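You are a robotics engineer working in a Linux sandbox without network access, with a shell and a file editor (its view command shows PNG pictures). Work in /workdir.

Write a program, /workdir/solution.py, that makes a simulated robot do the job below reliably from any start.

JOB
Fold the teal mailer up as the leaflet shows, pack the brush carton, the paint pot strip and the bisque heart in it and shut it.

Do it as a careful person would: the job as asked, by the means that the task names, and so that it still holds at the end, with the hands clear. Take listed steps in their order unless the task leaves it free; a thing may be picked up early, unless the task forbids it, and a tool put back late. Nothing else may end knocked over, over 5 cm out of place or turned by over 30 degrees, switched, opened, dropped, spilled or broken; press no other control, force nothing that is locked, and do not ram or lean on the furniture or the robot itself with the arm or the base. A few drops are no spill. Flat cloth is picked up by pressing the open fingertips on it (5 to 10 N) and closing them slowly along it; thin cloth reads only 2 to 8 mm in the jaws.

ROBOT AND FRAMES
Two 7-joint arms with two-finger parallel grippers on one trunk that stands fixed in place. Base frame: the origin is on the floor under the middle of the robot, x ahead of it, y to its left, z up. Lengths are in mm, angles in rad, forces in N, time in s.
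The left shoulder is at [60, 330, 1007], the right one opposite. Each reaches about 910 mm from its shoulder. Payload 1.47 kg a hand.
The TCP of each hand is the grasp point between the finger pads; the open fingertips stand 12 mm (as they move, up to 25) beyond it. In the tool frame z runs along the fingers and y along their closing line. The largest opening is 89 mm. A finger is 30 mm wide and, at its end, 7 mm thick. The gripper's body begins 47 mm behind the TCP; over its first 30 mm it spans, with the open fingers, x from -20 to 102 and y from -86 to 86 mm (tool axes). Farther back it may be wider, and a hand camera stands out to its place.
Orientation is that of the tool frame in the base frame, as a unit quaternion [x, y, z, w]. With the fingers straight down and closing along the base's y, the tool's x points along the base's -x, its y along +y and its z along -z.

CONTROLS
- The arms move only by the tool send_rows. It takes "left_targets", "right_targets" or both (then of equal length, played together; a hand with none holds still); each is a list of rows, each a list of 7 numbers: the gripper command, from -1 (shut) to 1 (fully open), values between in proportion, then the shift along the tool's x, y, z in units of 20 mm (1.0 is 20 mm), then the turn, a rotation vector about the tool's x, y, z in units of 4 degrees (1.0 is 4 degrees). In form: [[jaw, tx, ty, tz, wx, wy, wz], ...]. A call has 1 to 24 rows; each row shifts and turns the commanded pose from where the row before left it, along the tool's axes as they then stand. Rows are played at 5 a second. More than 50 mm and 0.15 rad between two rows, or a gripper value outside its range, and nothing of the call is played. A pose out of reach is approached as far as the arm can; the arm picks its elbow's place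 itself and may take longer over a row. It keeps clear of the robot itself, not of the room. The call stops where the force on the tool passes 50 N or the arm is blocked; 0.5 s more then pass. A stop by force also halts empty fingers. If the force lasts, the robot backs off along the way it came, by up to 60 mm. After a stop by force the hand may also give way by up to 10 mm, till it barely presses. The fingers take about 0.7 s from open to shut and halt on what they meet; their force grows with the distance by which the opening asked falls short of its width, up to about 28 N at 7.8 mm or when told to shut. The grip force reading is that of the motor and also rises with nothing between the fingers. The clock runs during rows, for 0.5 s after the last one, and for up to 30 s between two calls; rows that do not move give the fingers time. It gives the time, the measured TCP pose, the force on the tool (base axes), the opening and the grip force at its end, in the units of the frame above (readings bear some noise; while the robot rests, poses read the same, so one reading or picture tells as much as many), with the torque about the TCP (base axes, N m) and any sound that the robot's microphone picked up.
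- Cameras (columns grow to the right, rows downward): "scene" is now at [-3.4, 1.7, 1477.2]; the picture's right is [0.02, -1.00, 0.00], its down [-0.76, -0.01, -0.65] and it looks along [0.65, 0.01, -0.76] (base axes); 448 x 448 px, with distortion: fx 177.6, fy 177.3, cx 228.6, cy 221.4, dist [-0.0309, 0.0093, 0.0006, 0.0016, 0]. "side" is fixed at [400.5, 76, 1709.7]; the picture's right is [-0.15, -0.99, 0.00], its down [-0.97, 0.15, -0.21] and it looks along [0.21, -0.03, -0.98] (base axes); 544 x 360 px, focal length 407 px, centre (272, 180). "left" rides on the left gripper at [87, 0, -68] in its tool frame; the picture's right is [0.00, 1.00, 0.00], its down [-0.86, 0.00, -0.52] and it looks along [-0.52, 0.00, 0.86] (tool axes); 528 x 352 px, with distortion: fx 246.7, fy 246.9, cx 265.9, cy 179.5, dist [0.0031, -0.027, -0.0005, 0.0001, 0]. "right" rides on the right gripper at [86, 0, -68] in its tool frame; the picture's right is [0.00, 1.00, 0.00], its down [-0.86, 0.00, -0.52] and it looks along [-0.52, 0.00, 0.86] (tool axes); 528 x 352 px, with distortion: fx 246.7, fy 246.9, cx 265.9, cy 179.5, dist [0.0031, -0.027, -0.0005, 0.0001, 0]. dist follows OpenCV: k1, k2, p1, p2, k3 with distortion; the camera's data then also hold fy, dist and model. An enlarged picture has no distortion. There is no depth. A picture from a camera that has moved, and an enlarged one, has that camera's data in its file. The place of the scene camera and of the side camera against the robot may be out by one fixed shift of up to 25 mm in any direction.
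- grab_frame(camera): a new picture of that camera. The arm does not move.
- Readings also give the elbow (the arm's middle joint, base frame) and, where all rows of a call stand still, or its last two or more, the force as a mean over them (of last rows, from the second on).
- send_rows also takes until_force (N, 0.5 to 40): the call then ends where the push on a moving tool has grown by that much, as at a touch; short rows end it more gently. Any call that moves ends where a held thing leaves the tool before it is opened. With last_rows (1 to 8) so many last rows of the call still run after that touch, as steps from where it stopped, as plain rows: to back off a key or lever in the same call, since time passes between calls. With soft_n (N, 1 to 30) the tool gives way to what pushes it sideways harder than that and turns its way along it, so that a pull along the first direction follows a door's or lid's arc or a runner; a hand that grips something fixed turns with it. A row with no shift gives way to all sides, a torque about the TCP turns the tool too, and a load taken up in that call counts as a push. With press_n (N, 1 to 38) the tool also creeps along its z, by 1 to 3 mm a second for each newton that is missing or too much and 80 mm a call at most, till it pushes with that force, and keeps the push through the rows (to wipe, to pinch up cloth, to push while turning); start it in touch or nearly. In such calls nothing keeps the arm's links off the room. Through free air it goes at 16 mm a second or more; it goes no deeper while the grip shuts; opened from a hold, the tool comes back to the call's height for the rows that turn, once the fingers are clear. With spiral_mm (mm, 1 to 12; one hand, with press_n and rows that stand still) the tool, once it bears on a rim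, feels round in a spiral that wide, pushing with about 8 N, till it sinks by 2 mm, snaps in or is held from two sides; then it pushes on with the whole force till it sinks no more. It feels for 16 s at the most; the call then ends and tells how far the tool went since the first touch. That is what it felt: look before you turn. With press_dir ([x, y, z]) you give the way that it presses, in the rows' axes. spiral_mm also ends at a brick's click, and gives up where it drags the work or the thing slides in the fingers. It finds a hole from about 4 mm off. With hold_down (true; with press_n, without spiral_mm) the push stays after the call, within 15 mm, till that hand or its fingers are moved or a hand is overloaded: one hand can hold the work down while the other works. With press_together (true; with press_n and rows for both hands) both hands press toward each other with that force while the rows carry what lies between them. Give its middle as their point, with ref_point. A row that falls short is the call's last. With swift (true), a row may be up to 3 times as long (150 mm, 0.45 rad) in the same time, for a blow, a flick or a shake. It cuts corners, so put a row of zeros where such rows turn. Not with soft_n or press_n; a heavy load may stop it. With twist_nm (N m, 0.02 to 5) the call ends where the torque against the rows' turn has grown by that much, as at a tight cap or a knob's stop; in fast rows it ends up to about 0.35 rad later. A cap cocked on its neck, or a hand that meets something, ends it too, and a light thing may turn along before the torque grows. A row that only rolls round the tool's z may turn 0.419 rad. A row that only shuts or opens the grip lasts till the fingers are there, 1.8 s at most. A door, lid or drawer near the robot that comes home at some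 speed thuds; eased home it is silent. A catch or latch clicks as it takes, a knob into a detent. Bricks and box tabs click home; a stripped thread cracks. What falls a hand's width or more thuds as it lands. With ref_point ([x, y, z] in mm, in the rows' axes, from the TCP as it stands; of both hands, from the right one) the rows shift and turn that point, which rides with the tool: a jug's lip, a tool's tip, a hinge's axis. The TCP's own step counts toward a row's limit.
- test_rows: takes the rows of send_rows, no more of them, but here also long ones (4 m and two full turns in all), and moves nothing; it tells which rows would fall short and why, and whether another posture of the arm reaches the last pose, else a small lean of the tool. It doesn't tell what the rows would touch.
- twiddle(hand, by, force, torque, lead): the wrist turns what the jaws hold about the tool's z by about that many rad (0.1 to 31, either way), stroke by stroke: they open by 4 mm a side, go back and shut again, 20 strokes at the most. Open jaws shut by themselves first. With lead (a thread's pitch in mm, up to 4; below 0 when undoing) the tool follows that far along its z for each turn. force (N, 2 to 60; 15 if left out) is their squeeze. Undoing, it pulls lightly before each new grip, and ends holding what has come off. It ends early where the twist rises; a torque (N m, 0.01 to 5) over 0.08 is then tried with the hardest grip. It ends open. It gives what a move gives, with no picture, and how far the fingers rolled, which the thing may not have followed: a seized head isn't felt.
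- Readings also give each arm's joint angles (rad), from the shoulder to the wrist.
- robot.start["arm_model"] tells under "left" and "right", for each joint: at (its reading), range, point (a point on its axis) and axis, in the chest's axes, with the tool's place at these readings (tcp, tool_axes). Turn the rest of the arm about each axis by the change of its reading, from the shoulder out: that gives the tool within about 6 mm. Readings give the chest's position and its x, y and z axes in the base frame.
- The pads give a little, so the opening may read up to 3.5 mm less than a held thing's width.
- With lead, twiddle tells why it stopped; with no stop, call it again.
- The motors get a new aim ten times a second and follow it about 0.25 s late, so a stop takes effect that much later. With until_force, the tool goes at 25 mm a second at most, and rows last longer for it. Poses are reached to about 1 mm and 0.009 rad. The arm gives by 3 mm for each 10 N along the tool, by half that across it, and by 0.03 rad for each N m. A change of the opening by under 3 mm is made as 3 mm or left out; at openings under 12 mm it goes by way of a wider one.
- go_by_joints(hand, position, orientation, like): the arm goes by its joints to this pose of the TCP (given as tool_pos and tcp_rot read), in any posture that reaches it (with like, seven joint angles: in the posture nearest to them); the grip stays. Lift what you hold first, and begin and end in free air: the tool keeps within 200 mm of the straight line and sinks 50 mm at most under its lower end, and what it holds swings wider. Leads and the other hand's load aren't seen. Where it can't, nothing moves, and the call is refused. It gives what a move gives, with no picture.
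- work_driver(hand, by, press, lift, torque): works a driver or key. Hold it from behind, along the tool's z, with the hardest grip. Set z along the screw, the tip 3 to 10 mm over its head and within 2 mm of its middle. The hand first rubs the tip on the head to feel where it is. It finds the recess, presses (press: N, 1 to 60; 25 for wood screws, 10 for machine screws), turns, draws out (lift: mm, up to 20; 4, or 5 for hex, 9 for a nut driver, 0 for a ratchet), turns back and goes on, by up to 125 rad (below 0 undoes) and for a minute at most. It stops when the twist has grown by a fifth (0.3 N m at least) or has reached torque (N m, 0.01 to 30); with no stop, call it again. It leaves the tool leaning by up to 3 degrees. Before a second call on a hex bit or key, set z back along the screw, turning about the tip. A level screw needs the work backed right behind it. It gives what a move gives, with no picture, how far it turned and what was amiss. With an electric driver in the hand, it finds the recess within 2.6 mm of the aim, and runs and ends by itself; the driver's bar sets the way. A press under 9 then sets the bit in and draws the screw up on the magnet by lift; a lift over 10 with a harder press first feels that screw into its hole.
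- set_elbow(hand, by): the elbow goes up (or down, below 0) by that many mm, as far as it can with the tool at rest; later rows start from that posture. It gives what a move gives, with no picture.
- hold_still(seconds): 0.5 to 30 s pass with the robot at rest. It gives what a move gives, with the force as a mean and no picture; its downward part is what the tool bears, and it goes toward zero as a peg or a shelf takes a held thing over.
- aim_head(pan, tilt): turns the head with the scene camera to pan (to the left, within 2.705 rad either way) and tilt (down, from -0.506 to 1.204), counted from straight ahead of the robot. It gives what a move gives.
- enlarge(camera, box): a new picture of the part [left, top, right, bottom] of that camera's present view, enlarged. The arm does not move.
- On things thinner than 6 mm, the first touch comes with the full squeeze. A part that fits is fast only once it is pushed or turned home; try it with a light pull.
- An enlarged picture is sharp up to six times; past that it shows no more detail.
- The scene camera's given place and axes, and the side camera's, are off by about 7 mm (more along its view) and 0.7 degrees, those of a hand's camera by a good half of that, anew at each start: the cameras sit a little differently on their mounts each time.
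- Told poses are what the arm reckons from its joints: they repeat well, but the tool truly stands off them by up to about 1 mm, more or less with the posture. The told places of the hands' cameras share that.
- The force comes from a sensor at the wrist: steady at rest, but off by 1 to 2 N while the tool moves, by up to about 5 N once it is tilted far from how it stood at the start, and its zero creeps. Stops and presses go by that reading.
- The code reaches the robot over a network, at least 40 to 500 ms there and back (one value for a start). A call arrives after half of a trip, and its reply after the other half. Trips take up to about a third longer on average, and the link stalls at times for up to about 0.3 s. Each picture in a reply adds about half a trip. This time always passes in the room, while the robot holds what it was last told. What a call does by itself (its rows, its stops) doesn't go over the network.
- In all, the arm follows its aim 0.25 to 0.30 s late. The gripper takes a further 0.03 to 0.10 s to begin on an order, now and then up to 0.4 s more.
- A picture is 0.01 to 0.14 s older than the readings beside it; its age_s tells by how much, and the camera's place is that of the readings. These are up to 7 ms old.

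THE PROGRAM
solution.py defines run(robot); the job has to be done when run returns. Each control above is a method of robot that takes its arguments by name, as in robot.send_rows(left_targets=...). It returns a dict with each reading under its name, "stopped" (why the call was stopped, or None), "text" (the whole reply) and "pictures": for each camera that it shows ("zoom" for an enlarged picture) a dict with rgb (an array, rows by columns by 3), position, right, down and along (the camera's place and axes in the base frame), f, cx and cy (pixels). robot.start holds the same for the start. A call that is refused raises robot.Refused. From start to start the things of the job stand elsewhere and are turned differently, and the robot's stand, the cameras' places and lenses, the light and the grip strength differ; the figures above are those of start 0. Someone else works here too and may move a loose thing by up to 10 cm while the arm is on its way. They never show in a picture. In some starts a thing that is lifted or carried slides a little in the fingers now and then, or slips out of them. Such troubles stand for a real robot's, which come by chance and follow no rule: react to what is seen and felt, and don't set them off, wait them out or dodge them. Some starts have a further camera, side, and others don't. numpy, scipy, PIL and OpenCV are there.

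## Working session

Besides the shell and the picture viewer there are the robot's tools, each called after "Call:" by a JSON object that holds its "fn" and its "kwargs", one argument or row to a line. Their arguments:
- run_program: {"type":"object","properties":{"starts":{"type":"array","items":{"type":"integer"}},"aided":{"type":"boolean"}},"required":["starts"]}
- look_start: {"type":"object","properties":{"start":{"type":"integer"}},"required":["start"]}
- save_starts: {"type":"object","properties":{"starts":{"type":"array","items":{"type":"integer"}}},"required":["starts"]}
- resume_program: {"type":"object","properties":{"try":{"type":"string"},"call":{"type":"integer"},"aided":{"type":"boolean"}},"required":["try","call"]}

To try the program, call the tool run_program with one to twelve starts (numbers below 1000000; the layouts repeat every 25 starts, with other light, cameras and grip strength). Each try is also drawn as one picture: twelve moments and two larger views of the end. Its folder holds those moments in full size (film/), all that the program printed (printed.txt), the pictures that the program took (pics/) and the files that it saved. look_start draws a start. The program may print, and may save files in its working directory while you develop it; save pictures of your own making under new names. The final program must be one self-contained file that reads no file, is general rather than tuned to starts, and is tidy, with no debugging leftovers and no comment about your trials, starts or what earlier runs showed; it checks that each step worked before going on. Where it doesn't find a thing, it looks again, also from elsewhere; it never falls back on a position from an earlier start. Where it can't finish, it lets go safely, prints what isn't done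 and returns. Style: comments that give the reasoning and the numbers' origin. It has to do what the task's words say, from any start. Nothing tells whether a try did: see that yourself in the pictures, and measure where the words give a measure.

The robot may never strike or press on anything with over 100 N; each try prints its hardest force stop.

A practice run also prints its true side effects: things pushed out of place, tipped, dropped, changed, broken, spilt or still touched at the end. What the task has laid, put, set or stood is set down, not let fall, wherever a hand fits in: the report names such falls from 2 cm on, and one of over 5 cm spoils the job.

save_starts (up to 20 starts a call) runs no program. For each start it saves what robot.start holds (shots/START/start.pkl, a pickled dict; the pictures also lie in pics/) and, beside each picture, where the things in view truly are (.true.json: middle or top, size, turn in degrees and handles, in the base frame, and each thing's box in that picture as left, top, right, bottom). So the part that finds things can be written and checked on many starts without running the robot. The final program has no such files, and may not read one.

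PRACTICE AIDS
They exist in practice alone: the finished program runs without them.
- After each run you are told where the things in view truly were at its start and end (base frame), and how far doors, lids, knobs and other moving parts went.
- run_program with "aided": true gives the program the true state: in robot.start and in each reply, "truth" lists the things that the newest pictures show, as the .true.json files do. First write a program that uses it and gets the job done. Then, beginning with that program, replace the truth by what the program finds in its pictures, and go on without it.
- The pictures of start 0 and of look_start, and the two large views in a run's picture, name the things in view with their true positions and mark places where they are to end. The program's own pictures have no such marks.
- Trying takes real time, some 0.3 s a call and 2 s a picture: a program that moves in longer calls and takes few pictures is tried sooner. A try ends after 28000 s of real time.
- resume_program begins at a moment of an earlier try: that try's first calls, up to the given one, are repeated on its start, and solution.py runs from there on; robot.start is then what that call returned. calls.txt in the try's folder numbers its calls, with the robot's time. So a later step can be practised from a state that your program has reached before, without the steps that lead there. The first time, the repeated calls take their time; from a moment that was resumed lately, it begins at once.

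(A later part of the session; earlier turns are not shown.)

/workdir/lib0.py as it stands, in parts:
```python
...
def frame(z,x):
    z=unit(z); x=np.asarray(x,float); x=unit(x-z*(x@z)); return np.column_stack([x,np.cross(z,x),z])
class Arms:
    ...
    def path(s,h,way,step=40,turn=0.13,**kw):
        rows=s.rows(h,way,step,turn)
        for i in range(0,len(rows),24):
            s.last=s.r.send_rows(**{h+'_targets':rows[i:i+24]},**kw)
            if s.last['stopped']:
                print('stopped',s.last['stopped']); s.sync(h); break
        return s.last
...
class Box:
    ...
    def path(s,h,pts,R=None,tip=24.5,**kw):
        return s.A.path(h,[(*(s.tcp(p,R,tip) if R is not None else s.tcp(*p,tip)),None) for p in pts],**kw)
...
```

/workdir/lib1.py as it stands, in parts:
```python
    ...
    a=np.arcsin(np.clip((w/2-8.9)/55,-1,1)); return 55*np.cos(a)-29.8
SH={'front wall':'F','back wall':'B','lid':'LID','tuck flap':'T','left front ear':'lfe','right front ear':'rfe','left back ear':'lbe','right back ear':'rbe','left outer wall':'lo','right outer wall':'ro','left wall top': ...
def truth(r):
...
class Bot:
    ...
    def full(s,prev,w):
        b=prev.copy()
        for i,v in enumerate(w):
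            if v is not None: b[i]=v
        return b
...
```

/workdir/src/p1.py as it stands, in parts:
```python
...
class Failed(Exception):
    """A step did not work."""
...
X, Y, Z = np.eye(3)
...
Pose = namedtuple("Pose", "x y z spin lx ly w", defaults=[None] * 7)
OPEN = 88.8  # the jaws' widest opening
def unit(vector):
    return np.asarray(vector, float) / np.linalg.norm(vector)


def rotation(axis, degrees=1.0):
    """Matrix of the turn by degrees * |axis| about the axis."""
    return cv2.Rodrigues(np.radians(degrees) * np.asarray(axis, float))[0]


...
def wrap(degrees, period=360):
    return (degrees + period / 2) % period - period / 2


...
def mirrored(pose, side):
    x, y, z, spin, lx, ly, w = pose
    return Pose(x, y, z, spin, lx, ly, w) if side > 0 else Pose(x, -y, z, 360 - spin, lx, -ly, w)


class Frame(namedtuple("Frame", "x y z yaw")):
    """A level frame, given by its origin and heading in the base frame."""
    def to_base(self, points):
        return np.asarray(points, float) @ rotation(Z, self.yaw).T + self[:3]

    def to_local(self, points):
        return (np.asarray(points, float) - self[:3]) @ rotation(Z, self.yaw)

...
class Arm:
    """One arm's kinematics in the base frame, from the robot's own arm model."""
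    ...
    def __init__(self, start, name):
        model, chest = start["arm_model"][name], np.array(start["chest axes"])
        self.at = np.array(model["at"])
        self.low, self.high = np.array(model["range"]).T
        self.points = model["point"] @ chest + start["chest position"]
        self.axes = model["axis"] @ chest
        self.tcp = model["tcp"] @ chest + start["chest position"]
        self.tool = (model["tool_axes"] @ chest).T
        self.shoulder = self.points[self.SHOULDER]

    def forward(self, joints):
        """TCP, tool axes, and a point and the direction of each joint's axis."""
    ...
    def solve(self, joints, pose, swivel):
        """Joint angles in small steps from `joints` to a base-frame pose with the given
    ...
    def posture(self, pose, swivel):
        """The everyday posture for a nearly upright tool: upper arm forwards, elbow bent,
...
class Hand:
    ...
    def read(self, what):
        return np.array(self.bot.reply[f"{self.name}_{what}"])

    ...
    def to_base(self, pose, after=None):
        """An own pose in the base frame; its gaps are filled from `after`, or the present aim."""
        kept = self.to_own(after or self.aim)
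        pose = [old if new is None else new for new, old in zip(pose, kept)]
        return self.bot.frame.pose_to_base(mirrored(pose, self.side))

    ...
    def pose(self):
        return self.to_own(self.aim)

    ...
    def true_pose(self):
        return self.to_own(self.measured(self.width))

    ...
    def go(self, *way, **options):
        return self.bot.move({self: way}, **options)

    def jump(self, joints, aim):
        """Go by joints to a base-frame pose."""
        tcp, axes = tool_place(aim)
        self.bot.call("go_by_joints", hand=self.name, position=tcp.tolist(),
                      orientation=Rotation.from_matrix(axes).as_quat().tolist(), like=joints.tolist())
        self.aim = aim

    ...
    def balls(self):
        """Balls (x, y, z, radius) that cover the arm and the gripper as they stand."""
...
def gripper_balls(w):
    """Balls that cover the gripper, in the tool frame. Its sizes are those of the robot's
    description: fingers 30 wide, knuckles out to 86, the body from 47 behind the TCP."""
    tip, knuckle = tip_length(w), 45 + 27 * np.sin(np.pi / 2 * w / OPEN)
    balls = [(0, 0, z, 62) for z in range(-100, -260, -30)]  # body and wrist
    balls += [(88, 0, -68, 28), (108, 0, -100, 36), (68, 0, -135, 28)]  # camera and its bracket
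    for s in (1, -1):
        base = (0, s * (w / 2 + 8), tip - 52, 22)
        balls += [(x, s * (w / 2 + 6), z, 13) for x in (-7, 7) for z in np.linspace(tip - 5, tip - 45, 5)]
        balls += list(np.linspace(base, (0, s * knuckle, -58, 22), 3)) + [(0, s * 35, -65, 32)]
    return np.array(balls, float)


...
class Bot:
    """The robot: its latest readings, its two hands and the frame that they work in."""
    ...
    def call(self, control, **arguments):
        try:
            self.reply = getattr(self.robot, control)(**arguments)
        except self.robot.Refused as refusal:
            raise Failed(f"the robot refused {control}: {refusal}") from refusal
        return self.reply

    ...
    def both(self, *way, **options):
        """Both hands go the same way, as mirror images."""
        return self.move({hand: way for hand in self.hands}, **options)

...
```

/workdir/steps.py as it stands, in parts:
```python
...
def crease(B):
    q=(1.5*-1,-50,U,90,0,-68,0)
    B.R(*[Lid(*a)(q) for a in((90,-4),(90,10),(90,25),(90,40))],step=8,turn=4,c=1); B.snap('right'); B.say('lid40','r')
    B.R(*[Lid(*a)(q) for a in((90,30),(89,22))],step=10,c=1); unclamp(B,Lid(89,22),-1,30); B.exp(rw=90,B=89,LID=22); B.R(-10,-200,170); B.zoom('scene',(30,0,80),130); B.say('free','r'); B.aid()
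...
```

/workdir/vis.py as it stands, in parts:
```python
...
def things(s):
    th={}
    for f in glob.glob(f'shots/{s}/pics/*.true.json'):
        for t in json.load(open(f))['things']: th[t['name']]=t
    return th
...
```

```bash
cd /workdir; cat > src/p2.py <<'EOF'


# ------------------------------------------------------------ the mailer's model

# The blank as it lies flat, in the box frame; sizes measured on close-up pictures of it.
# A crease's angle is 0 when flat and 90 when folded as the leaflet shows.
CARD = 3.0  # thickness; the creases lie half way through it
WALL_X, EAR_Y, SIDE_Y, WING_Y = 45.5, 80.0, 83.2, 72.0  # creases of front/back wall, ears, side walls, wings
LID_X, FLAP_X = 102.9, 190.3  # creases of the lid and its tuck flap

Panel = namedtuple("Panel", "parent hinge axis outline")


def blank_panels():
    def whole(half):
        return np.array(half + [(x, -y) for x, y in half[::-1]])

    ear = np.array([(48.5, EAR_Y), (48.5, 116), (50, 119), (53, 120), (83.5, 120), (98.4, 95), (99, EAR_Y)])
    wing = np.array([(104.8, WING_Y), (105.5, 77.5), (108, 85), (113, 94), (121.5, 103.5), (131, 112),
                     (141.8, 119), (165.5, 119), (182, WING_Y)])
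    panels = {
        "floor": Panel(None, 0 * X, Z, whole([(-WALL_X, SIDE_Y), (WALL_X, SIDE_Y)])),
        "front": Panel("floor", -WALL_X * X, Y,
                       whole([(-90.7, 0.1), (-94, 7.8), (-101.7, 11), (-101.7, EAR_Y), (-WALL_X, EAR_Y)])),
        "back": Panel("floor", WALL_X * X, -Y, whole([(WALL_X, EAR_Y), (LID_X, EAR_Y)])),
        "lid": Panel("back", LID_X * X, -Y, whole([(LID_X, WING_Y), (FLAP_X, WING_Y)])),
        "flap": Panel("lid", FLAP_X * X, -Y, whole([(FLAP_X, 66.5), (220, 66.5), (229, 64), (236, 57.5), (239, 48)])),
    }
    for side, s in (("left", 1), ("right", -1)):
        for name, parent, y, outline in (
                ("front ear", "front", EAR_Y, ear * (-1, 1)),
                ("back ear", "back", EAR_Y, ear),
                ("wall", "floor", SIDE_Y, [(-46.5, SIDE_Y), (46.5, SIDE_Y), (46.5, 140.3), (-46.5, 140.3)]),
                ("top", f"{side} wall", 140.3, [(-42.3, 140.3), (42.3, 140.3), (42, 147.1), (-42, 147.1)]),
                ("inner", f"{side} top", 147.1, [(-42, 147.1), (42, 147.1), (39.2, 200.7), (-39.2, 200.7)]),
                ("wing", "lid", WING_Y, wing)):
            panels[f"{side} {name}"] = Panel(parent, s * y * Y, s * X, np.array(outline) * (1, s))
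    return panels


PANELS = blank_panels()


def flat_blank(frame):
    """A mailer's state: its frame's four numbers and the angle of each panel's crease."""
    return {**frame._asdict(), **dict.fromkeys(PANELS, 0.0)}


def frame_of(box):
    return Frame(*(box[key] for key in Frame._fields))


def at_height(points, z):
    points = np.asarray(points, float)
    return np.concatenate([points, np.full(points.shape[:-1] + (1,), z)], -1)


def panel_places(box):
    """For each panel, the turn and shift that take it from the flat blank to the base frame."""
    places = {None: (rotation(Z, box["yaw"]), np.array(frame_of(box)[:3]))}
    for name, panel in PANELS.items():
        turn, shift = places[panel.parent]
        fold, hinge = rotation(panel.axis, box[name]), panel.hinge + CARD / 2 * Z
        places[name] = turn @ fold, turn @ (hinge - fold @ hinge) + shift
    return [np.array(part) for part in zip(*list(places.values())[1:])]


class Card:
    """The mailer's surfaces: teal faces and brown cut edges."""

    def __init__(self):
        self.corners = [at_height(panel.outline, z) for panel in PANELS.values() for z in (0, CARD)]
        self.labels = np.full((512, 512), -1, np.int32)  # which panel lies at (X + 256, Y + 256)
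        for number, panel in enumerate(PANELS.values()):
            cv2.fillPoly(self.labels, [np.int32(panel.outline[:, ::-1].round() + 256)], number)
        cuts = [(number, *cut) for number, name in enumerate(PANELS) for cut in self.cuts_of(name)]
        self.cut_panel, self.cut_quad, self.cut_normal = map(np.array, zip(*cuts))

    def label_at(self, points):
        cells = np.clip(np.nan_to_num(points[..., :2]).round() + 256, 0, 511).astype(int)
        return self.labels[cells[..., 0], cells[..., 1]]

    def cuts_of(self, name):
        """Short pieces of a panel's outline that aren't creases, with their outward normals."""
        outline, names = PANELS[name].outline, list(PANELS)
        joined = [i for i, other in enumerate(names) if other == PANELS[name].parent or PANELS[other].parent == name]
        sense = np.sign(cv2.contourArea(np.float32(outline), oriented=True))
        for a, b in zip(outline, np.roll(outline, -1, 0)):
            normal = np.cross(unit([*(b - a), 0]), Z) * sense
            ends = np.linspace(a, b, int(np.linalg.norm(b - a) / 10) + 2)
            for p, q in zip(ends, ends[1:]):
                if self.label_at((p + q) / 2 + 2 * normal[:2]) not in joined:
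                    yield [(*p, 0), (*q, 0), (*q, CARD), (*p, CARD)], normal

    def surfaces(self, box):
        """The faces and the cut edges as polygons in the base frame."""
        turns, shifts = panel_places(box)
        faces = [corners @ turns[i // 2].T + shifts[i // 2] for i, corners in enumerate(self.corners)]
        return faces, self.cut_quad @ turns[self.cut_panel].swapaxes(1, 2) + shifts[self.cut_panel, None]

    def cuts_seen(self, box, eye):
        """Which cut edges face the eye and aren't behind a panel."""
        turns, shifts = panel_places(box)
        normals = (turns[self.cut_panel] @ self.cut_normal[..., None])[..., 0]
        middles = self.surfaces(box)[1].mean(1) + normals
        seen = ((eye - middles) * normals).sum(1) > 0
        for number, (turn, shift) in enumerate(zip(turns, shifts)):
            start, end = (middles - shift) @ turn - CARD / 2 * Z, (eye - shift) @ turn - CARD / 2 * Z
            share = start[:, 2] / (start[:, 2] - end[2] + 1e-9)  # where the ray meets the panel's plane
            hit = self.label_at(start + share[:, None] * (end - start)) == number
            seen &= ~(hit & (share > 0) & (share < 1) & (self.cut_panel != number))
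        return seen


MAILER = Card()


# --------------------------------------------------------------------- pictures

def balanced(rgb):
    """Colours as shares of the picture's white, which is taken from its bright, dull parts."""
    rgb = rgb.astype(np.float32)
    sample = rgb[::4, ::4].reshape(-1, 3)
    dull = sample[np.ptp(sample, axis=1) <= 0.3 * sample.max(1)]
    if len(dull) < 50:
        return rgb / 200
    return rgb / np.maximum(np.median(dull[dull.sum(1) >= np.percentile(dull.sum(1), 70)], axis=0), 1)


def teal_share(rgb):
    """How much of each pixel is teal. The excess of green over red mixes linearly across an
    outline, so it is set against its peak nearby; teal in deep shade is told by its ratio."""
    red, green, blue = cv2.split(cv2.GaussianBlur(rgb, (0, 0), 0.6))
    excess = green - red - np.abs(blue - green)
    ratio = excess / (green + 0.04)
    near = np.ones((7, 7), np.uint8)
    share = excess / np.maximum(cv2.dilate(excess, near), 0.02) * (cv2.dilate(ratio, near) > 0.3)
    return np.clip(np.maximum(2 * share - 0.5, 5 * ratio - 1.75), 0, 1)


class View:
    """One picture, freed of distortion and colour cast, with the robot's own arms masked.
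    `mount` is its camera's error: a shift and a turn in the camera's axes."""

    def __init__(self, picture, mount, balls):
        self.mount = mount
        self.given = np.array(picture["position"]), np.column_stack([picture[k] for k in ("right", "down", "along")])
        self.focal = np.array([picture["f"], picture.get("fy", picture["f"])])
        self.centre = np.array([picture["cx"], picture["cy"]]) - 0.5  # OpenCV counts from the first pixel's middle
        rgb = np.asarray(picture["rgb"])
        self.size = np.array(rgb.shape[1::-1])
        inside = np.ones(rgb.shape[:2], np.float32)
        if picture.get("dist") is not None:
            lens = np.array([[self.focal[0], 0, self.centre[0]], [0, self.focal[1], self.centre[1]], [0, 0, 1]])
            rgb, inside = (cv2.undistort(image, lens, np.array(picture["dist"], float)) for image in (rgb, inside))
        self.rgb = balanced(rgb)
        self.teal = teal_share(self.rgb)
        self.clear = np.float32((inside > 0.99) & ~self.hidden_by(balls))

    @property
    def eye(self):
        return self.given[0] + self.given[1] @ self.mount[:3]

    @property
    def axes(self):
        return self.given[1] @ rotation(self.mount[3:])

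    def hidden_by(self, balls):
        columns, rows = np.meshgrid(*(np.arange(1.5, n, 4) for n in self.size))
        rays = at_height((np.stack([columns, rows], -1) - self.centre) / self.focal, 1) @ self.axes.T
        rays /= np.linalg.norm(rays, axis=-1, keepdims=True)
        offsets = balls[:, :3] - self.eye
        tangent = (offsets ** 2).sum(1) - balls[:, 3] ** 2
        outside = tangent > 0  # a hand's camera sits inside its own ball
        hidden = (rays @ offsets[outside].T > np.sqrt(tangent[outside])).any(-1)
        return cv2.resize(np.float32(hidden), tuple(self.size)) > 0.2

    def project(self, points):
        local = (points - self.eye) @ self.axes
        return self.centre + self.focal * local[..., :2] / np.maximum(local[..., 2:], 5)

    def sample(self, image, points):
        """The image's values at base-frame points (rows, columns, 3), and where they are seen."""
        pixels = np.float32(np.clip(self.project(points), -10, 1e4))
        values, seen = (cv2.remap(source, pixels, None, cv2.INTER_LINEAR) for source in (image, self.clear))
        return values, (seen > 0.99) & ((points - self.eye) @ self.axes[:, 2] > 5)


class Sheet:
    """A view at a chosen grain (mm a pixel), against which the model is drawn and compared."""

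    def __init__(self, view, box, grain):
        self.view = view
        self.distance = np.linalg.norm(view.eye - frame_of(box)[:3])
        self.size = tuple(np.int32(view.size * min(1, self.distance / view.focal[0] / grain)))
        self.teal, clear = (cv2.resize(image, self.size, interpolation=cv2.INTER_AREA)
                            for image in (view.teal, view.clear))
        self.clear = np.float32(clear > 0.99)
        self.cuts = MAILER.cuts_seen(box, view.eye)

    def draw(self, box):
        """The teal that the model would show; drawn three times as fine for smooth outlines."""
        faces, quads = MAILER.surfaces(box)
        scale = 3 * np.array(self.size) / self.view.size
        pixels = self.view.project(np.vstack(faces + [quads[self.cuts].reshape(-1, 3)]))
        pixels = np.int32(np.clip((pixels + 0.5) * scale - 0.5, -1e4, 1e4) * 16)
        *faces, quads = np.split(pixels, np.cumsum([len(face) for face in faces]))
        canvas = np.zeros((3 * self.size[1], 3 * self.size[0]), np.uint8)
        for face in faces:
            cv2.fillPoly(canvas, [face], 255, shift=4)
        cv2.fillPoly(canvas, list(quads.reshape(-1, 4, 2)), 0, shift=4)
        return np.float32(cv2.resize(canvas, self.size, interpolation=cv2.INTER_AREA)) / 255

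    def error(self, box):
        # The factor makes a whole outline count as a measurement good to about 0.2 pixels.
        return 0.3 * cv2.GaussianBlur((self.draw(box) - self.teal) * self.clear, (0, 0), 1.0).ravel()


def fit(box, views, spreads, mounts=(), grains=(8, 3, 1.2)):
    """Adjust the box's numbers named in `spreads`, and the camera mounts, till the model looks
    like the views (Gauss-Newton, coarse to fine). Each number is drawn towards its first value
    according to its spread, so that one which no view shows stays as it is.
    Gives the standard error of each of the box's numbers."""
    # (owner, key, spread, change that moves the picture by about a millimetre)
    unknowns = [(box, key, spread, 0.4 if key == "yaw" else 1.0) for key, spread in spreads.items()]
    for mount, shift, turn in mounts:
        unknowns += [(mount, i, shift, 1.0) if i < 3 else (mount, i, turn, 0.12) for i in range(6)]
    first = np.array([owner[key] for owner, key, _, _ in unknowns])
    stiffness = np.array([spread ** -2.0 for _, _, spread, _ in unknowns])
    for grain in grains:
        for _ in range(15 if grain > 2 else 6):
            normal = np.diag(stiffness)
            pull = stiffness * (first - [owner[key] for owner, key, _, _ in unknowns])
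            for sheet in (Sheet(view, box, grain) for view in views):
                slopes = {}
                for i, (owner, key, _, size) in enumerate(unknowns):
                    if owner is box or owner is sheet.view.mount:
                        value, change = owner[key], 0.6 * grain * size
                        owner[key] = value + change
                        ahead = sheet.error(box)
                        owner[key] = value - change
                        slopes[i] = (ahead - sheet.error(box)) / (2 * change)
                        owner[key] = value
                used, slope = list(slopes), np.array(list(slopes.values()))
                normal[np.ix_(used, used)] += slope @ slope.T
                pull[used] -= slope @ sheet.error(box)
            step = np.linalg.solve(normal, pull)
            for (owner, key, _, _), change in zip(unknowns, step):
                owner[key] += change
            if all(abs(change) < 0.12 * grain * size for (*_, size), change in zip(unknowns, step)):
                break
    return dict(zip(spreads, np.sqrt(np.diag(np.linalg.inv(normal)))))


def misfit(box, views):
    """The mean gap between the model's outline and the teal near it in the views, in mm."""
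    wrong = length = 0
    for sheet in (Sheet(view, box, 2) for view in views):
        drawn = sheet.draw(box)
        outline = cv2.morphologyEx(np.uint8(drawn > 0.5), cv2.MORPH_GRADIENT, np.ones((3, 3), np.uint8))
        near = cv2.dilate(outline, np.ones((13, 13), np.uint8)) * sheet.clear
        wrong += ((np.abs(drawn - sheet.teal) > 0.6) * near).sum()
        length += (outline * sheet.clear).sum() / 2
    return 2 * wrong / length if length > 50 else np.inf


def grid(frame, x_range, y_range, cell):
    """Base-frame points on a grid in the frame's plane; rows run along its X, columns along its Y."""
    xs, ys = (np.arange(low, high + cell / 2, cell) for low, high in (x_range, y_range))
    return frame.to_base(at_height(np.stack(np.meshgrid(xs, ys, indexing="ij"), -1), 0))


def outline_of(box, frame, x_range, y_range, cell):
    """The box as seen from straight above, as a mask on grid(frame, ...)."""
    mask = np.zeros(grid(frame, x_range, y_range, cell).shape[:2], np.uint8)
    for face in MAILER.surfaces(box)[0]:
        cells = (frame.to_local(face)[:, :2] - (x_range[0], y_range[0])) / cell
        cv2.fillPoly(mask, [np.int32(cells[:, ::-1].round())], 1)
    return mask


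def search_blank(views, z):
    """The flat blank's rough frame: its outline is slid and turned over a plan view of all that is teal."""
    points = grid(Frame(0, 0, z, 0), (250, 1000), (-600, 600), 6)
    votes = [(2 * teal - 1) * seen for teal, seen in (view.sample(view.teal, points) for view in views)]
    plan = np.float32(np.sum(votes, 0) / np.maximum(np.count_nonzero(votes, axis=0), 1))
    best = (-np.inf,)
    for yaw in range(-180, 180, 10):
        inside = outline_of(flat_blank(Frame(0, 0, 0, yaw)), Frame(0, 0, 0, 0), (-282, 282), (-282, 282), 6)
        pattern = np.float32(2.0 * inside - cv2.dilate(inside, np.ones((9, 9), np.uint8)))  # with a rim that isn't teal
        score = cv2.filter2D(plan, -1, pattern / np.abs(pattern).sum(), borderType=cv2.BORDER_CONSTANT)
        best = max(best, (score.max(), *points.reshape(-1, 3)[score.argmax()], yaw))
    return Frame(*best[1:]) if best[0] > 0.45 else None
EOF
cat > dev/t_start.py <<'EOF'
import pickle,time,sys
sys.path.insert(0,'/workdir')
exec(open('/workdir/src/p1.py').read()); exec(open('/workdir/src/p2.py').read())
from vis import things
class R: pass
ims=[]
for s in map(int,sys.argv[1:]):
    r=R(); r.start=pickle.load(open(f'/workdir/shots/{s}/start.pkl','rb'))
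    b=Bot(r); balls=np.vstack([h.balls() for h in b.hands]); t=time.time()
    views=[View(r.start['pictures'][c],np.zeros(6),balls) for c in('scene','left','right')]
    t1=time.time(); f=search_blank(views,750); t2=time.time()
    m=things(s)['teal mailer']
    if f is None: print(s,'none'); continue
    box=flat_blank(f); fit(box,views,dict(x=50,y=50,z=30,yaw=15),grains=(8,3)); t3=time.time()
    print(s,np.round(f),'err',np.round([box['x']-m['centre'][0],box['y']-m['centre'][1],box['z']-750,wrap(box['yaw']-m['yaw']-90)],1),'misfit %.2f'%misfit(box,views),'t %.1f %.1f %.1f'%(t1-t,t2-t1,t3-t2))
    row=[]
    for v in views:
        sh=Sheet(v,box,0.1); d=sh.draw(box); im=np.dstack([d,v.teal,v.teal])*0.6+0.4*v.rgb.clip(0,1); im[v.clear==0]*=[0.5,0.5,1.5]
        row.append(cv2.resize(im,(int(im.shape[1]*352/im.shape[0]),352)))
    ims.append(np.hstack(row))
cv2.imwrite('/workdir/v/a.png',np.uint8(np.vstack(ims[:4]).clip(0,1)*255)[...,::-1])
EOF
python3 dev/t_start.py $(seq 0 24)
```

```text
0 [622.  78. 750. -20.] err [-5.6 -3.2 -1.8  0.1] misfit 0.84 t 0.1 0.1 0.2
1 [574. -30. 750. -10.] err [-0.3  1.3  1.5 -0.1] misfit 3.04 t 0.0 0.1 0.1
2 [592.  66. 750.  10.] err [-3.7 -2.8  3.8 -0.2] misfit 0.75 t 0.0 0.1 0.2
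3 [502.  60. 750.   0.] err [ 0.1 -0.4 -1.5 -0.4] misfit 2.04 t 0.0 0.1 0.2
4 [568.  60. 750. -30.] err [-1.4  1.7 -0.4  0.2] misfit 0.73 t 0.0 0.1 0.1
5 [496. -96. 750. -10.] err [-3.5  0.5 -0.4 -0.3] misfit 2.92 t 0.0 0.1 0.3
6 [574. 114. 750. -40.] err [-6.5 -3.1  4.2 -0.4] misfit 1.87 t 0.0 0.1 0.2
7 [604.  24. 750.  30.] err [-3.2  1.7  5.5  0.4] misfit 0.51 t 0.0 0.1 0.1
8 [532. -30. 750. -10.] err [-0.6 -2.3 -2.2  0.3] misfit 0.99 t 0.0 0.1 0.2
9 [592. -54. 750. -10.] err [-2.9  2.  -0.9  0.2] misfit 1.98 t 0.0 0.1 0.2
10 [568. -72. 750.  30.] err [ 0.   7.1 -3.9 -0.3] misfit 1.46 t 0.0 0.1 0.3
11 [568.  60. 750. -10.] err [-1.4 -1.3  1.4 -0.3] misfit 1.83 t 0.0 0.1 0.2
12 [580.  54. 750.   0.] err [ 1.2  0.5  1.8 -0.6] misfit 1.45 t 0.0 0.1 0.2
13 [562. -12. 750. -20.] err [-1.7 -1.6 -3.  -0. ] misfit 1.39 t 0.0 0.1 0.1
14 [604.  42. 750.  20.] err [ 0.2  2.1  2.2 -0.3] misfit 1.29 t 0.0 0.1 0.1
15 [598. 108. 750.  10.] err [-4.3 -4.1  0.8 -0. ] misfit 1.33 t 0.0 0.1 0.2
16 [562.  66. 750.  20.] err [ 0.2  2.7  2.  -0.3] misfit 0.95 t 0.0 0.1 0.2
17 [538.  84. 750. -30.] err [-2.6  3.5  0.3 -0.6] misfit 1.20 t 0.0 0.1 0.2
18 [ 592. -114.  750.  -20.] err [-2.8  4.3  1.6 -0.1] misfit 1.90 t 0.0 0.1 0.1
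19 [580. -42. 750.   0.] err [-7.1 -3.7 -2.3  0.1] misfit 1.63 t 0.0 0.1 0.2
20 [580.  78. 750. -30.] err [-2.5 -0.2 -3.3  0.1] misfit 1.25 t 0.0 0.1 0.2
21 [580.  18. 750. -30.] err [-0.7 -0.5 -1.8 -0.4] misfit 0.22 t 0.0 0.1 0.1
22 [ 598.  204.  750. -110.] err [ 0.6 -4.6  2.5 -0.3] misfit 2.20 t 0.0 0.1 0.2
23 [580. -12. 750.   0.] err [-3.3 -3.5 -2.7  0.2] misfit 2.47 t 0.0 0.1 0.3
24 [586.  96. 750. -20.] err [ 2.  -0.2 -4.2 -0.1] misfit 1.26 t 0.0 0.1 0.2
```

View /workdir/v/a.png

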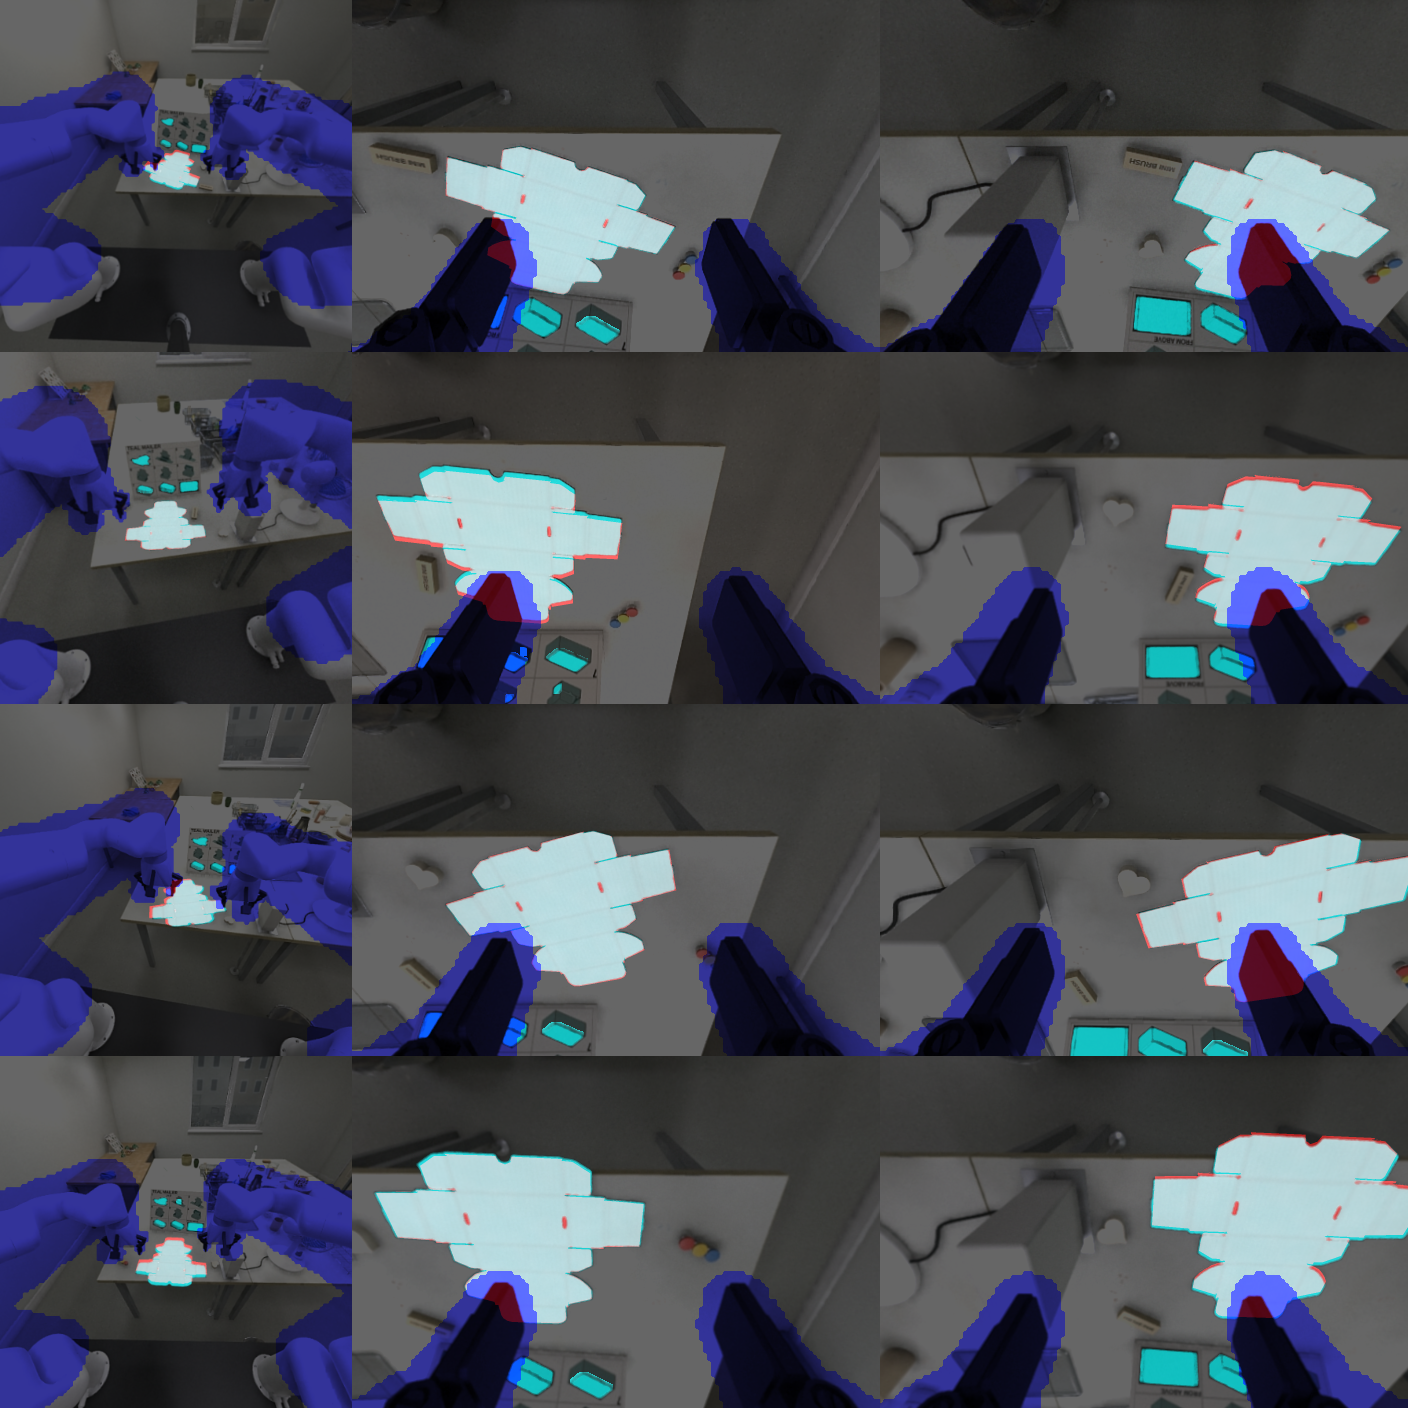

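```bash
cd /workdir; sed -i 's/balls += \[(x, s \* (w \/ 2 + 6), z, 13)/balls += [(x, s * (w \/ 2 + 6), z, 15)/' src/p1.py
cat > src/p3.py <<'EOF'


class Eyes:
    """The cameras, with what has been learnt of how each sits on its mount."""

    def __init__(self, bot):
        self.bot = bot
        self.mounts = {camera: np.zeros(6) for camera in ("scene", "left", "right")}
        self.overview = None  # the scene camera's whole picture, since the head last moved

    def view(self, camera, picture):
        return View(picture, self.mounts[camera], np.vstack([hand.balls() for hand in self.bot.hands]))

    def grab(self, camera):
        return self.view(camera, self.bot.call("grab_frame", camera=camera)["pictures"][camera])

    def aim_head(self, point):
        x, y, z = point - np.array(self.bot.robot.start["pictures"]["scene"]["position"])
        self.bot.call("aim_head", pan=float(np.arctan2(y, x)), tilt=float(np.arctan2(-z, np.hypot(x, y))))
        self.overview = self.grab("scene")

    def zoom(self, point, radius):
        """The scene camera's enlarged picture of what lies within the radius of a point."""
        middle = self.overview.project(point)
        half = radius * self.overview.focal / ((point - self.overview.eye) @ self.overview.axes[:, 2])
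        box = np.clip([middle - half, middle + half], 0, self.overview.size).ravel()
        return self.view("scene", self.bot.call("enlarge", camera="scene", box=box.astype(int).tolist())["pictures"]["zoom"])


# ------------------------------------------------------------------- the survey

USUAL_TABLE = 750  # only a first guess at the table's height; it is measured by touch
LOOK_HEIGHT = 250  # fingertips above the table; a hand camera then sees the whole blank
LOOK_SWIVEL = 30
# Spreads of the camera mounts (mm, degrees), from the robot's description.
HAND_MOUNT, HEAD_MOUNT = (4, 0.4), (15, 0.7)


def reachable(hand, pose):
    """The pose in the base frame, drawn towards the shoulder till it is in reach, and a posture for it."""
    aim = hand.to_base(pose)
    for _ in range(30):
        joints = hand.arm.posture(aim, LOOK_SWIVEL)
        if joints is not None and joints[Arm.ELBOW] > 1.0:  # the elbow stays well bent
            return joints, aim
        x, y = aim[:2] + 15 * unit(hand.arm.shoulder[:2] - aim[:2])
        aim = aim._replace(x=x, y=y)
    raise Failed(f"the {hand.name} hand cannot reach a place to look from")


def locate_blank(bot, eyes):
    """The blank to within a centimetre: from the first pictures, else with the hands drawn aside."""
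    views = [eyes.view(camera, bot.robot.start["pictures"][camera]) for camera in eyes.mounts]
    for y in (0, 300, -300, None):
        frame = search_blank(views, USUAL_TABLE)
        if frame:
            box = flat_blank(frame)
            fit(box, views, dict(x=50, y=50, z=30, yaw=15), grains=(8, 3))
            return box
        if y is None:
            raise Failed("the mailer is nowhere to be seen")
        bot.frame = Frame(0, 0, USUAL_TABLE, 0)
        for hand in bot.hands:
            hand.jump(*reachable(hand, Pose(450, 330, LOOK_HEIGHT + 50, 200, 0, 0, OPEN)))
        eyes.aim_head(np.array([600, y, USUAL_TABLE]))
        views = [eyes.overview, eyes.grab("left"), eyes.grab("right")]


def calibrate(bot, eyes, box):
    """Learn each camera's mount from the blank, which is a flat target of known size. The wrists
    roll between pictures, so a mount's error shows as a shift that turns with the hand.
    Height can't be told from the mounts' errors that way, so it is felt. Gives the views."""
    middle = frame_of(box).to_base([60, 0, 0])
    bot.frame = Frame(*middle, 0)
    eyes.aim_head(middle)
    for hand in sorted(bot.hands, key=lambda hand: hand.pose.y):  # the one in the other's way first
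        hand.jump(*reachable(hand, Pose(-60, 190, LOOK_HEIGHT, 190, 0, 0, OPEN)))
    views = []
    for spin in (190, 270, 450):
        bot.both(Pose(spin=spin), turn=24)  # a pure roll may take 24 degrees a row
        views += [eyes.grab("left"), eyes.grab("right")]
    views.append(eyes.zoom(middle, 250))

    bot.frame = frame_of(box)._replace(yaw=0)
    hand = bot.left if box["y"] > 0 else bot.right
    hand.go(Pose(0, 30, 90, w=0), Pose(z=25))
    if not hand.go(Pose(z=-15), step=3, until_force=2):
        raise Failed("the table is not at the height at which it was seen")
    box["z"] += hand.true_pose.z - CARD
    hand.go(Pose(z=110))
    views.append(eyes.grab(hand.name))
    mounts = [(mount, *(HEAD_MOUNT if camera == "scene" else HAND_MOUNT)) for camera, mount in eyes.mounts.items()]
    fit(box, views, dict(x=50, y=50, yaw=15), mounts)
    return views
EOF
cat > dev/rec.py <<'EOF'

import pickle as _pk, time as _tm
class Rec:
    """dev: records every reply that holds a picture"""
    def __init__(s,r): s.r=r; s.start=r.start; s.Refused=r.Refused; s.log=[('start',{},r.start)]; s.n=0
    def __getattr__(s,k):
        f=getattr(s.r,k)
        def g(**a):
            r=f(**a); s.n+=1; s.log.append((k,a if k!='send_rows' else {},r)); return r
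        return g
    def save(s): _pk.dump(s.log,open('rec.pkl','wb'))
EOF
cat > dev/run_survey.py <<'EOF'
def run(robot):
    robot=Rec(robot)
    try:
        bot=Bot(robot); eyes=Eyes(bot); box=locate_blank(bot,eyes); print(frame_of(box))
        views=calibrate(bot,eyes,box)
        T={}
        for k,a,r in robot.log:
            for t in r.get('truth',[]): T[t['name']]=t
        m=T['teal mailer']
        print('t',bot.reply['time'],'err',np.round([box['x']-m['centre'][0],box['y']-m['centre'][1],box['z']-750,wrap(box['yaw']-m['yaw']-90)],2),'misfit',[round(misfit(box,[v]),2) for v in views]); print({k:v.round(2).tolist() for k,v in eyes.mounts.items()})
        bot.frame=Frame(*frame_of(box).to_base([60,0,0]),0)
        bot.both(Pose(-60,230,LOOK_HEIGHT,w=OPEN)); eyes.zoom(frame_of(box).to_base([60,0,0]),430)
        bot.frame=Frame(0,0,750,0)
        for name,hand in (('paint pot strip',bot.left),('brush carton',bot.right),('bisque heart',bot.right)):
            t=T[name]; x,y=t['centre'][:2]
            d=unit(hand.arm.shoulder[:2]-(x,y)); far=np.linalg.norm(hand.arm.shoulder[:2]-(x,y)); lean=d*np.clip((far-640)/4,0,35)
            spins=[mirrored(Pose(0,0,0,t['yaw']+90+180*k,0,0,0),hand.side).spin for k in range(-4,4)]
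            sp=min((s for s in spins if 185<s<470),key=lambda s:abs(s-240))
            hand.go(Pose(z=220)); hand.go(Pose(x+2*lean[0],hand.side*(y+2*lean[1]),220,sp,lean[0],lean[1]*hand.side))
            hand.go(Pose(z=130)); eyes.grab(hand.name)
            if hand.side>0 or y>T.get('drying fan plug',{'centre':[0,-422]})['centre'][1]+170:
                hand.go(Pose(x+lean[0],hand.side*(y+lean[1]),50)); eyes.grab(hand.name)
            print(name,bot.reply['time'],hand.read('joint angles'))
            hand.go(Pose(z=220))
    finally: robot.save()
EOF
cat src/p1.py src/p2.py src/p3.py dev/rec.py dev/run_survey.py > solution.py
cat > dev/t_jump.py <<'EOF'
import pickle,sys
sys.path.insert(0,'/workdir')
for p in '123': exec(open(f'/workdir/src/p{p}.py').read())
from vis import things
class R: pass
for s in range(25):
    r=R(); r.start=pickle.load(open(f'/workdir/shots/{s}/start.pkl','rb'))
    b=Bot(r); m=things(s)['teal mailer']; f=Frame(*m['centre'][:2],750,m['yaw']+90); b.frame=Frame(*f.to_base([60,0,0]),0); out=[]
    for h in sorted(b.hands,key=lambda h:h.pose.y):
        j,aim=reachable(h,Pose(-60,190,LOOK_HEIGHT,190,0,0,OPEN)); j0=h.read('joint angles')
        P=np.array([h.arm.forward(q)[0] for q in np.linspace(j0,j,21)]); L=np.linspace(P[0],P[-1],21)
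        out.append(f"{h.name[0]} from {P[0].round()} to {np.round(aim[:3])} dev {np.linalg.norm(P-L,axis=1).max():.0f} minz {P[:,2].min():.0f} ymin {(P[:,1]*h.side).min():.0f}")
    print(s,*out)
EOF
python3 dev/t_jump.py
```

```text
0 l from [ 431.  170. 1033.] to [ 624.  247. 1000.] dev 43 minz 987 ymin 170 r from [ 429. -174. 1026.] to [ 624. -133. 1000.] dev 61 minz 1004 ymin 108
1 l from [ 433.  162. 1058.] to [ 571.  148. 1000.] dev 49 minz 980 ymin 137 r from [ 425. -272. 1057.] to [ 571. -232. 1000.] dev 114 minz 991 ymin 220
2 l from [ 432.  166. 1048.] to [ 590.  270. 1000.] dev 56 minz 973 ymin 166 r from [ 445. -127. 1000.] to [ 590. -110. 1000.] dev 42 minz 973 ymin 93
3 l from [ 406.  222. 1033.] to [ 505.  248. 1000.] dev 100 minz 921 ymin 222 r from [ 437. -152. 1022.] to [ 505. -132. 1000.] dev 73 minz 943 ymin 126
4 l from [ 434.  162. 1044.] to [ 557.  218. 1000.] dev 66 minz 959 ymin 162 r from [ 425. -181. 1030.] to [ 557. -162. 1000.] dev 46 minz 973 ymin 151
5 r from [ 380. -322. 1092.] to [ 504. -295. 1000.] dev 86 minz 944 ymin 287 l from [ 447.  121. 1047.] to [ 504.   85. 1000.] dev 67 minz 959 ymin 83
6 l from [484. 226. 983.] to [ 565.  269. 1000.] dev 72 minz 960 ymin 226 r from [ 433. -162. 1041.] to [ 565. -111. 1000.] dev 39 minz 984 ymin 103
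7 l from [438. 150. 998.] to [ 593.  243. 1000.] dev 55 minz 958 ymin 150 r from [ 412. -211. 1088.] to [ 593. -137. 1000.] dev 65 minz 1004 ymin 125
8 r from [ 424. -186. 1060.] to [ 536. -226. 1000.] dev 67 minz 959 ymin 186 l from [ 429.  173. 1021.] to [ 536.  154. 1000.] dev 66 minz 950 ymin 147
9 l from [ 514.   86. 1064.] to [ 598.  121. 1000.] dev 17 minz 1011 ymin 86 r from [ 453. -291. 1010.] to [ 598. -259. 1000.] dev 59 minz 982 ymin 249
10 l from [ 385.   71. 1081.] to [ 566.  142. 1000.] dev 46 minz 992 ymin 71 r from [ 384. -258. 1092.] to [ 566. -238. 1000.] dev 68 minz 986 ymin 219
11 l from [ 442.  140. 1029.] to [ 565.  241. 1000.] dev 65 minz 956 ymin 140 r from [ 435. -158. 1024.] to [ 565. -139. 1000.] dev 44 minz 975 ymin 126
12 l from [ 434.  163. 1010.] to [ 577.  243. 1000.] dev 60 minz 955 ymin 163 r from [ 436. -158. 1017.] to [ 577. -137. 1000.] dev 40 minz 979 ymin 122
13 r from [ 420. -195. 1087.] to [ 560. -219. 1000.] dev 53 minz 978 ymin 185 l from [ 423.  188. 1010.] to [ 560.  161. 1000.] dev 55 minz 958 ymin 152
14 l from [ 431.  167. 1023.] to [ 595.  248. 1000.] dev 52 minz 969 ymin 167 r from [ 406. -221. 1063.] to [ 595. -132. 1000.] dev 72 minz 1004 ymin 123
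15 l from [438. 273. 992.] to [ 604.  313. 1000.] dev 81 minz 985 ymin 273 r from [ 439. -146. 1010.] to [ 604.  -67. 1000.] dev 44 minz 998 ymin 52
16 l from [ 419.  198. 1056.] to [ 554.  276. 1000.] dev 57 minz 967 ymin 198 r from [ 382.  -86. 1059.] to [ 554. -104. 1000.] dev 48 minz 983 ymin 79
17 l from [ 365.  141. 1089.] to [ 528.  238. 1000.] dev 83 minz 953 ymin 141 r from [ 438. -147. 1044.] to [ 528. -142. 1000.] dev 64 minz 958 ymin 131
18 r from [ 456. -264.  991.] to [ 588. -329. 1000.] dev 144 minz 990 ymin 264 l from [ 461.   41. 1018.] to [ 588.   51. 1000.] dev 27 minz 998 ymin 28
19 l from [441. 142. 985.] to [ 589.  149. 1000.] dev 46 minz 962 ymin 125 r from [ 440. -308. 1045.] to [ 589. -231. 1000.] dev 53 minz 986 ymin 227
20 r from [ 441. -141. 1003.] to [ 577. -137. 1000.] dev 50 minz 965 ymin 118 l from [ 463.  267. 1016.] to [ 577.  243. 1000.] dev 84 minz 979 ymin 233
21 l from [ 429.  175. 1045.] to [ 569.  176. 1000.] dev 53 minz 972 ymin 161 r from [ 405. -225. 1078.] to [ 569. -204. 1000.] dev 58 minz 987 ymin 187
22 l from [ 441.  284. 1029.] to [ 517.  342. 1000.] dev 92 minz 926 ymin 284 r from [ 512.  -85. 1013.] to [ 517.  -38. 1000.] dev 27 minz 987 ymin 38
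23 l from [ 382.   87. 1089.] to [ 579.  180. 1000.] dev 52 minz 988 ymin 87 r from [ 405. -224. 1086.] to [ 579. -200. 1000.] dev 61 minz 993 ymin 181
24 l from [ 362.  148. 1083.] to [ 581.  268. 1000.] dev 58 minz 980 ymin 148 r from [ 442. -136. 1010.] to [ 581. -112. 1000.] dev 46 minz 972 ymin 97
```

```bash
cd /workdir; sed -i 's/^LOOK_HEIGHT = 250 /LOOK_HEIGHT = 275 /' src/p3.py; cat src/p1.py src/p2.py src/p3.py dev/rec.py dev/run_survey.py > solution.py
```

```text
(no output)
```

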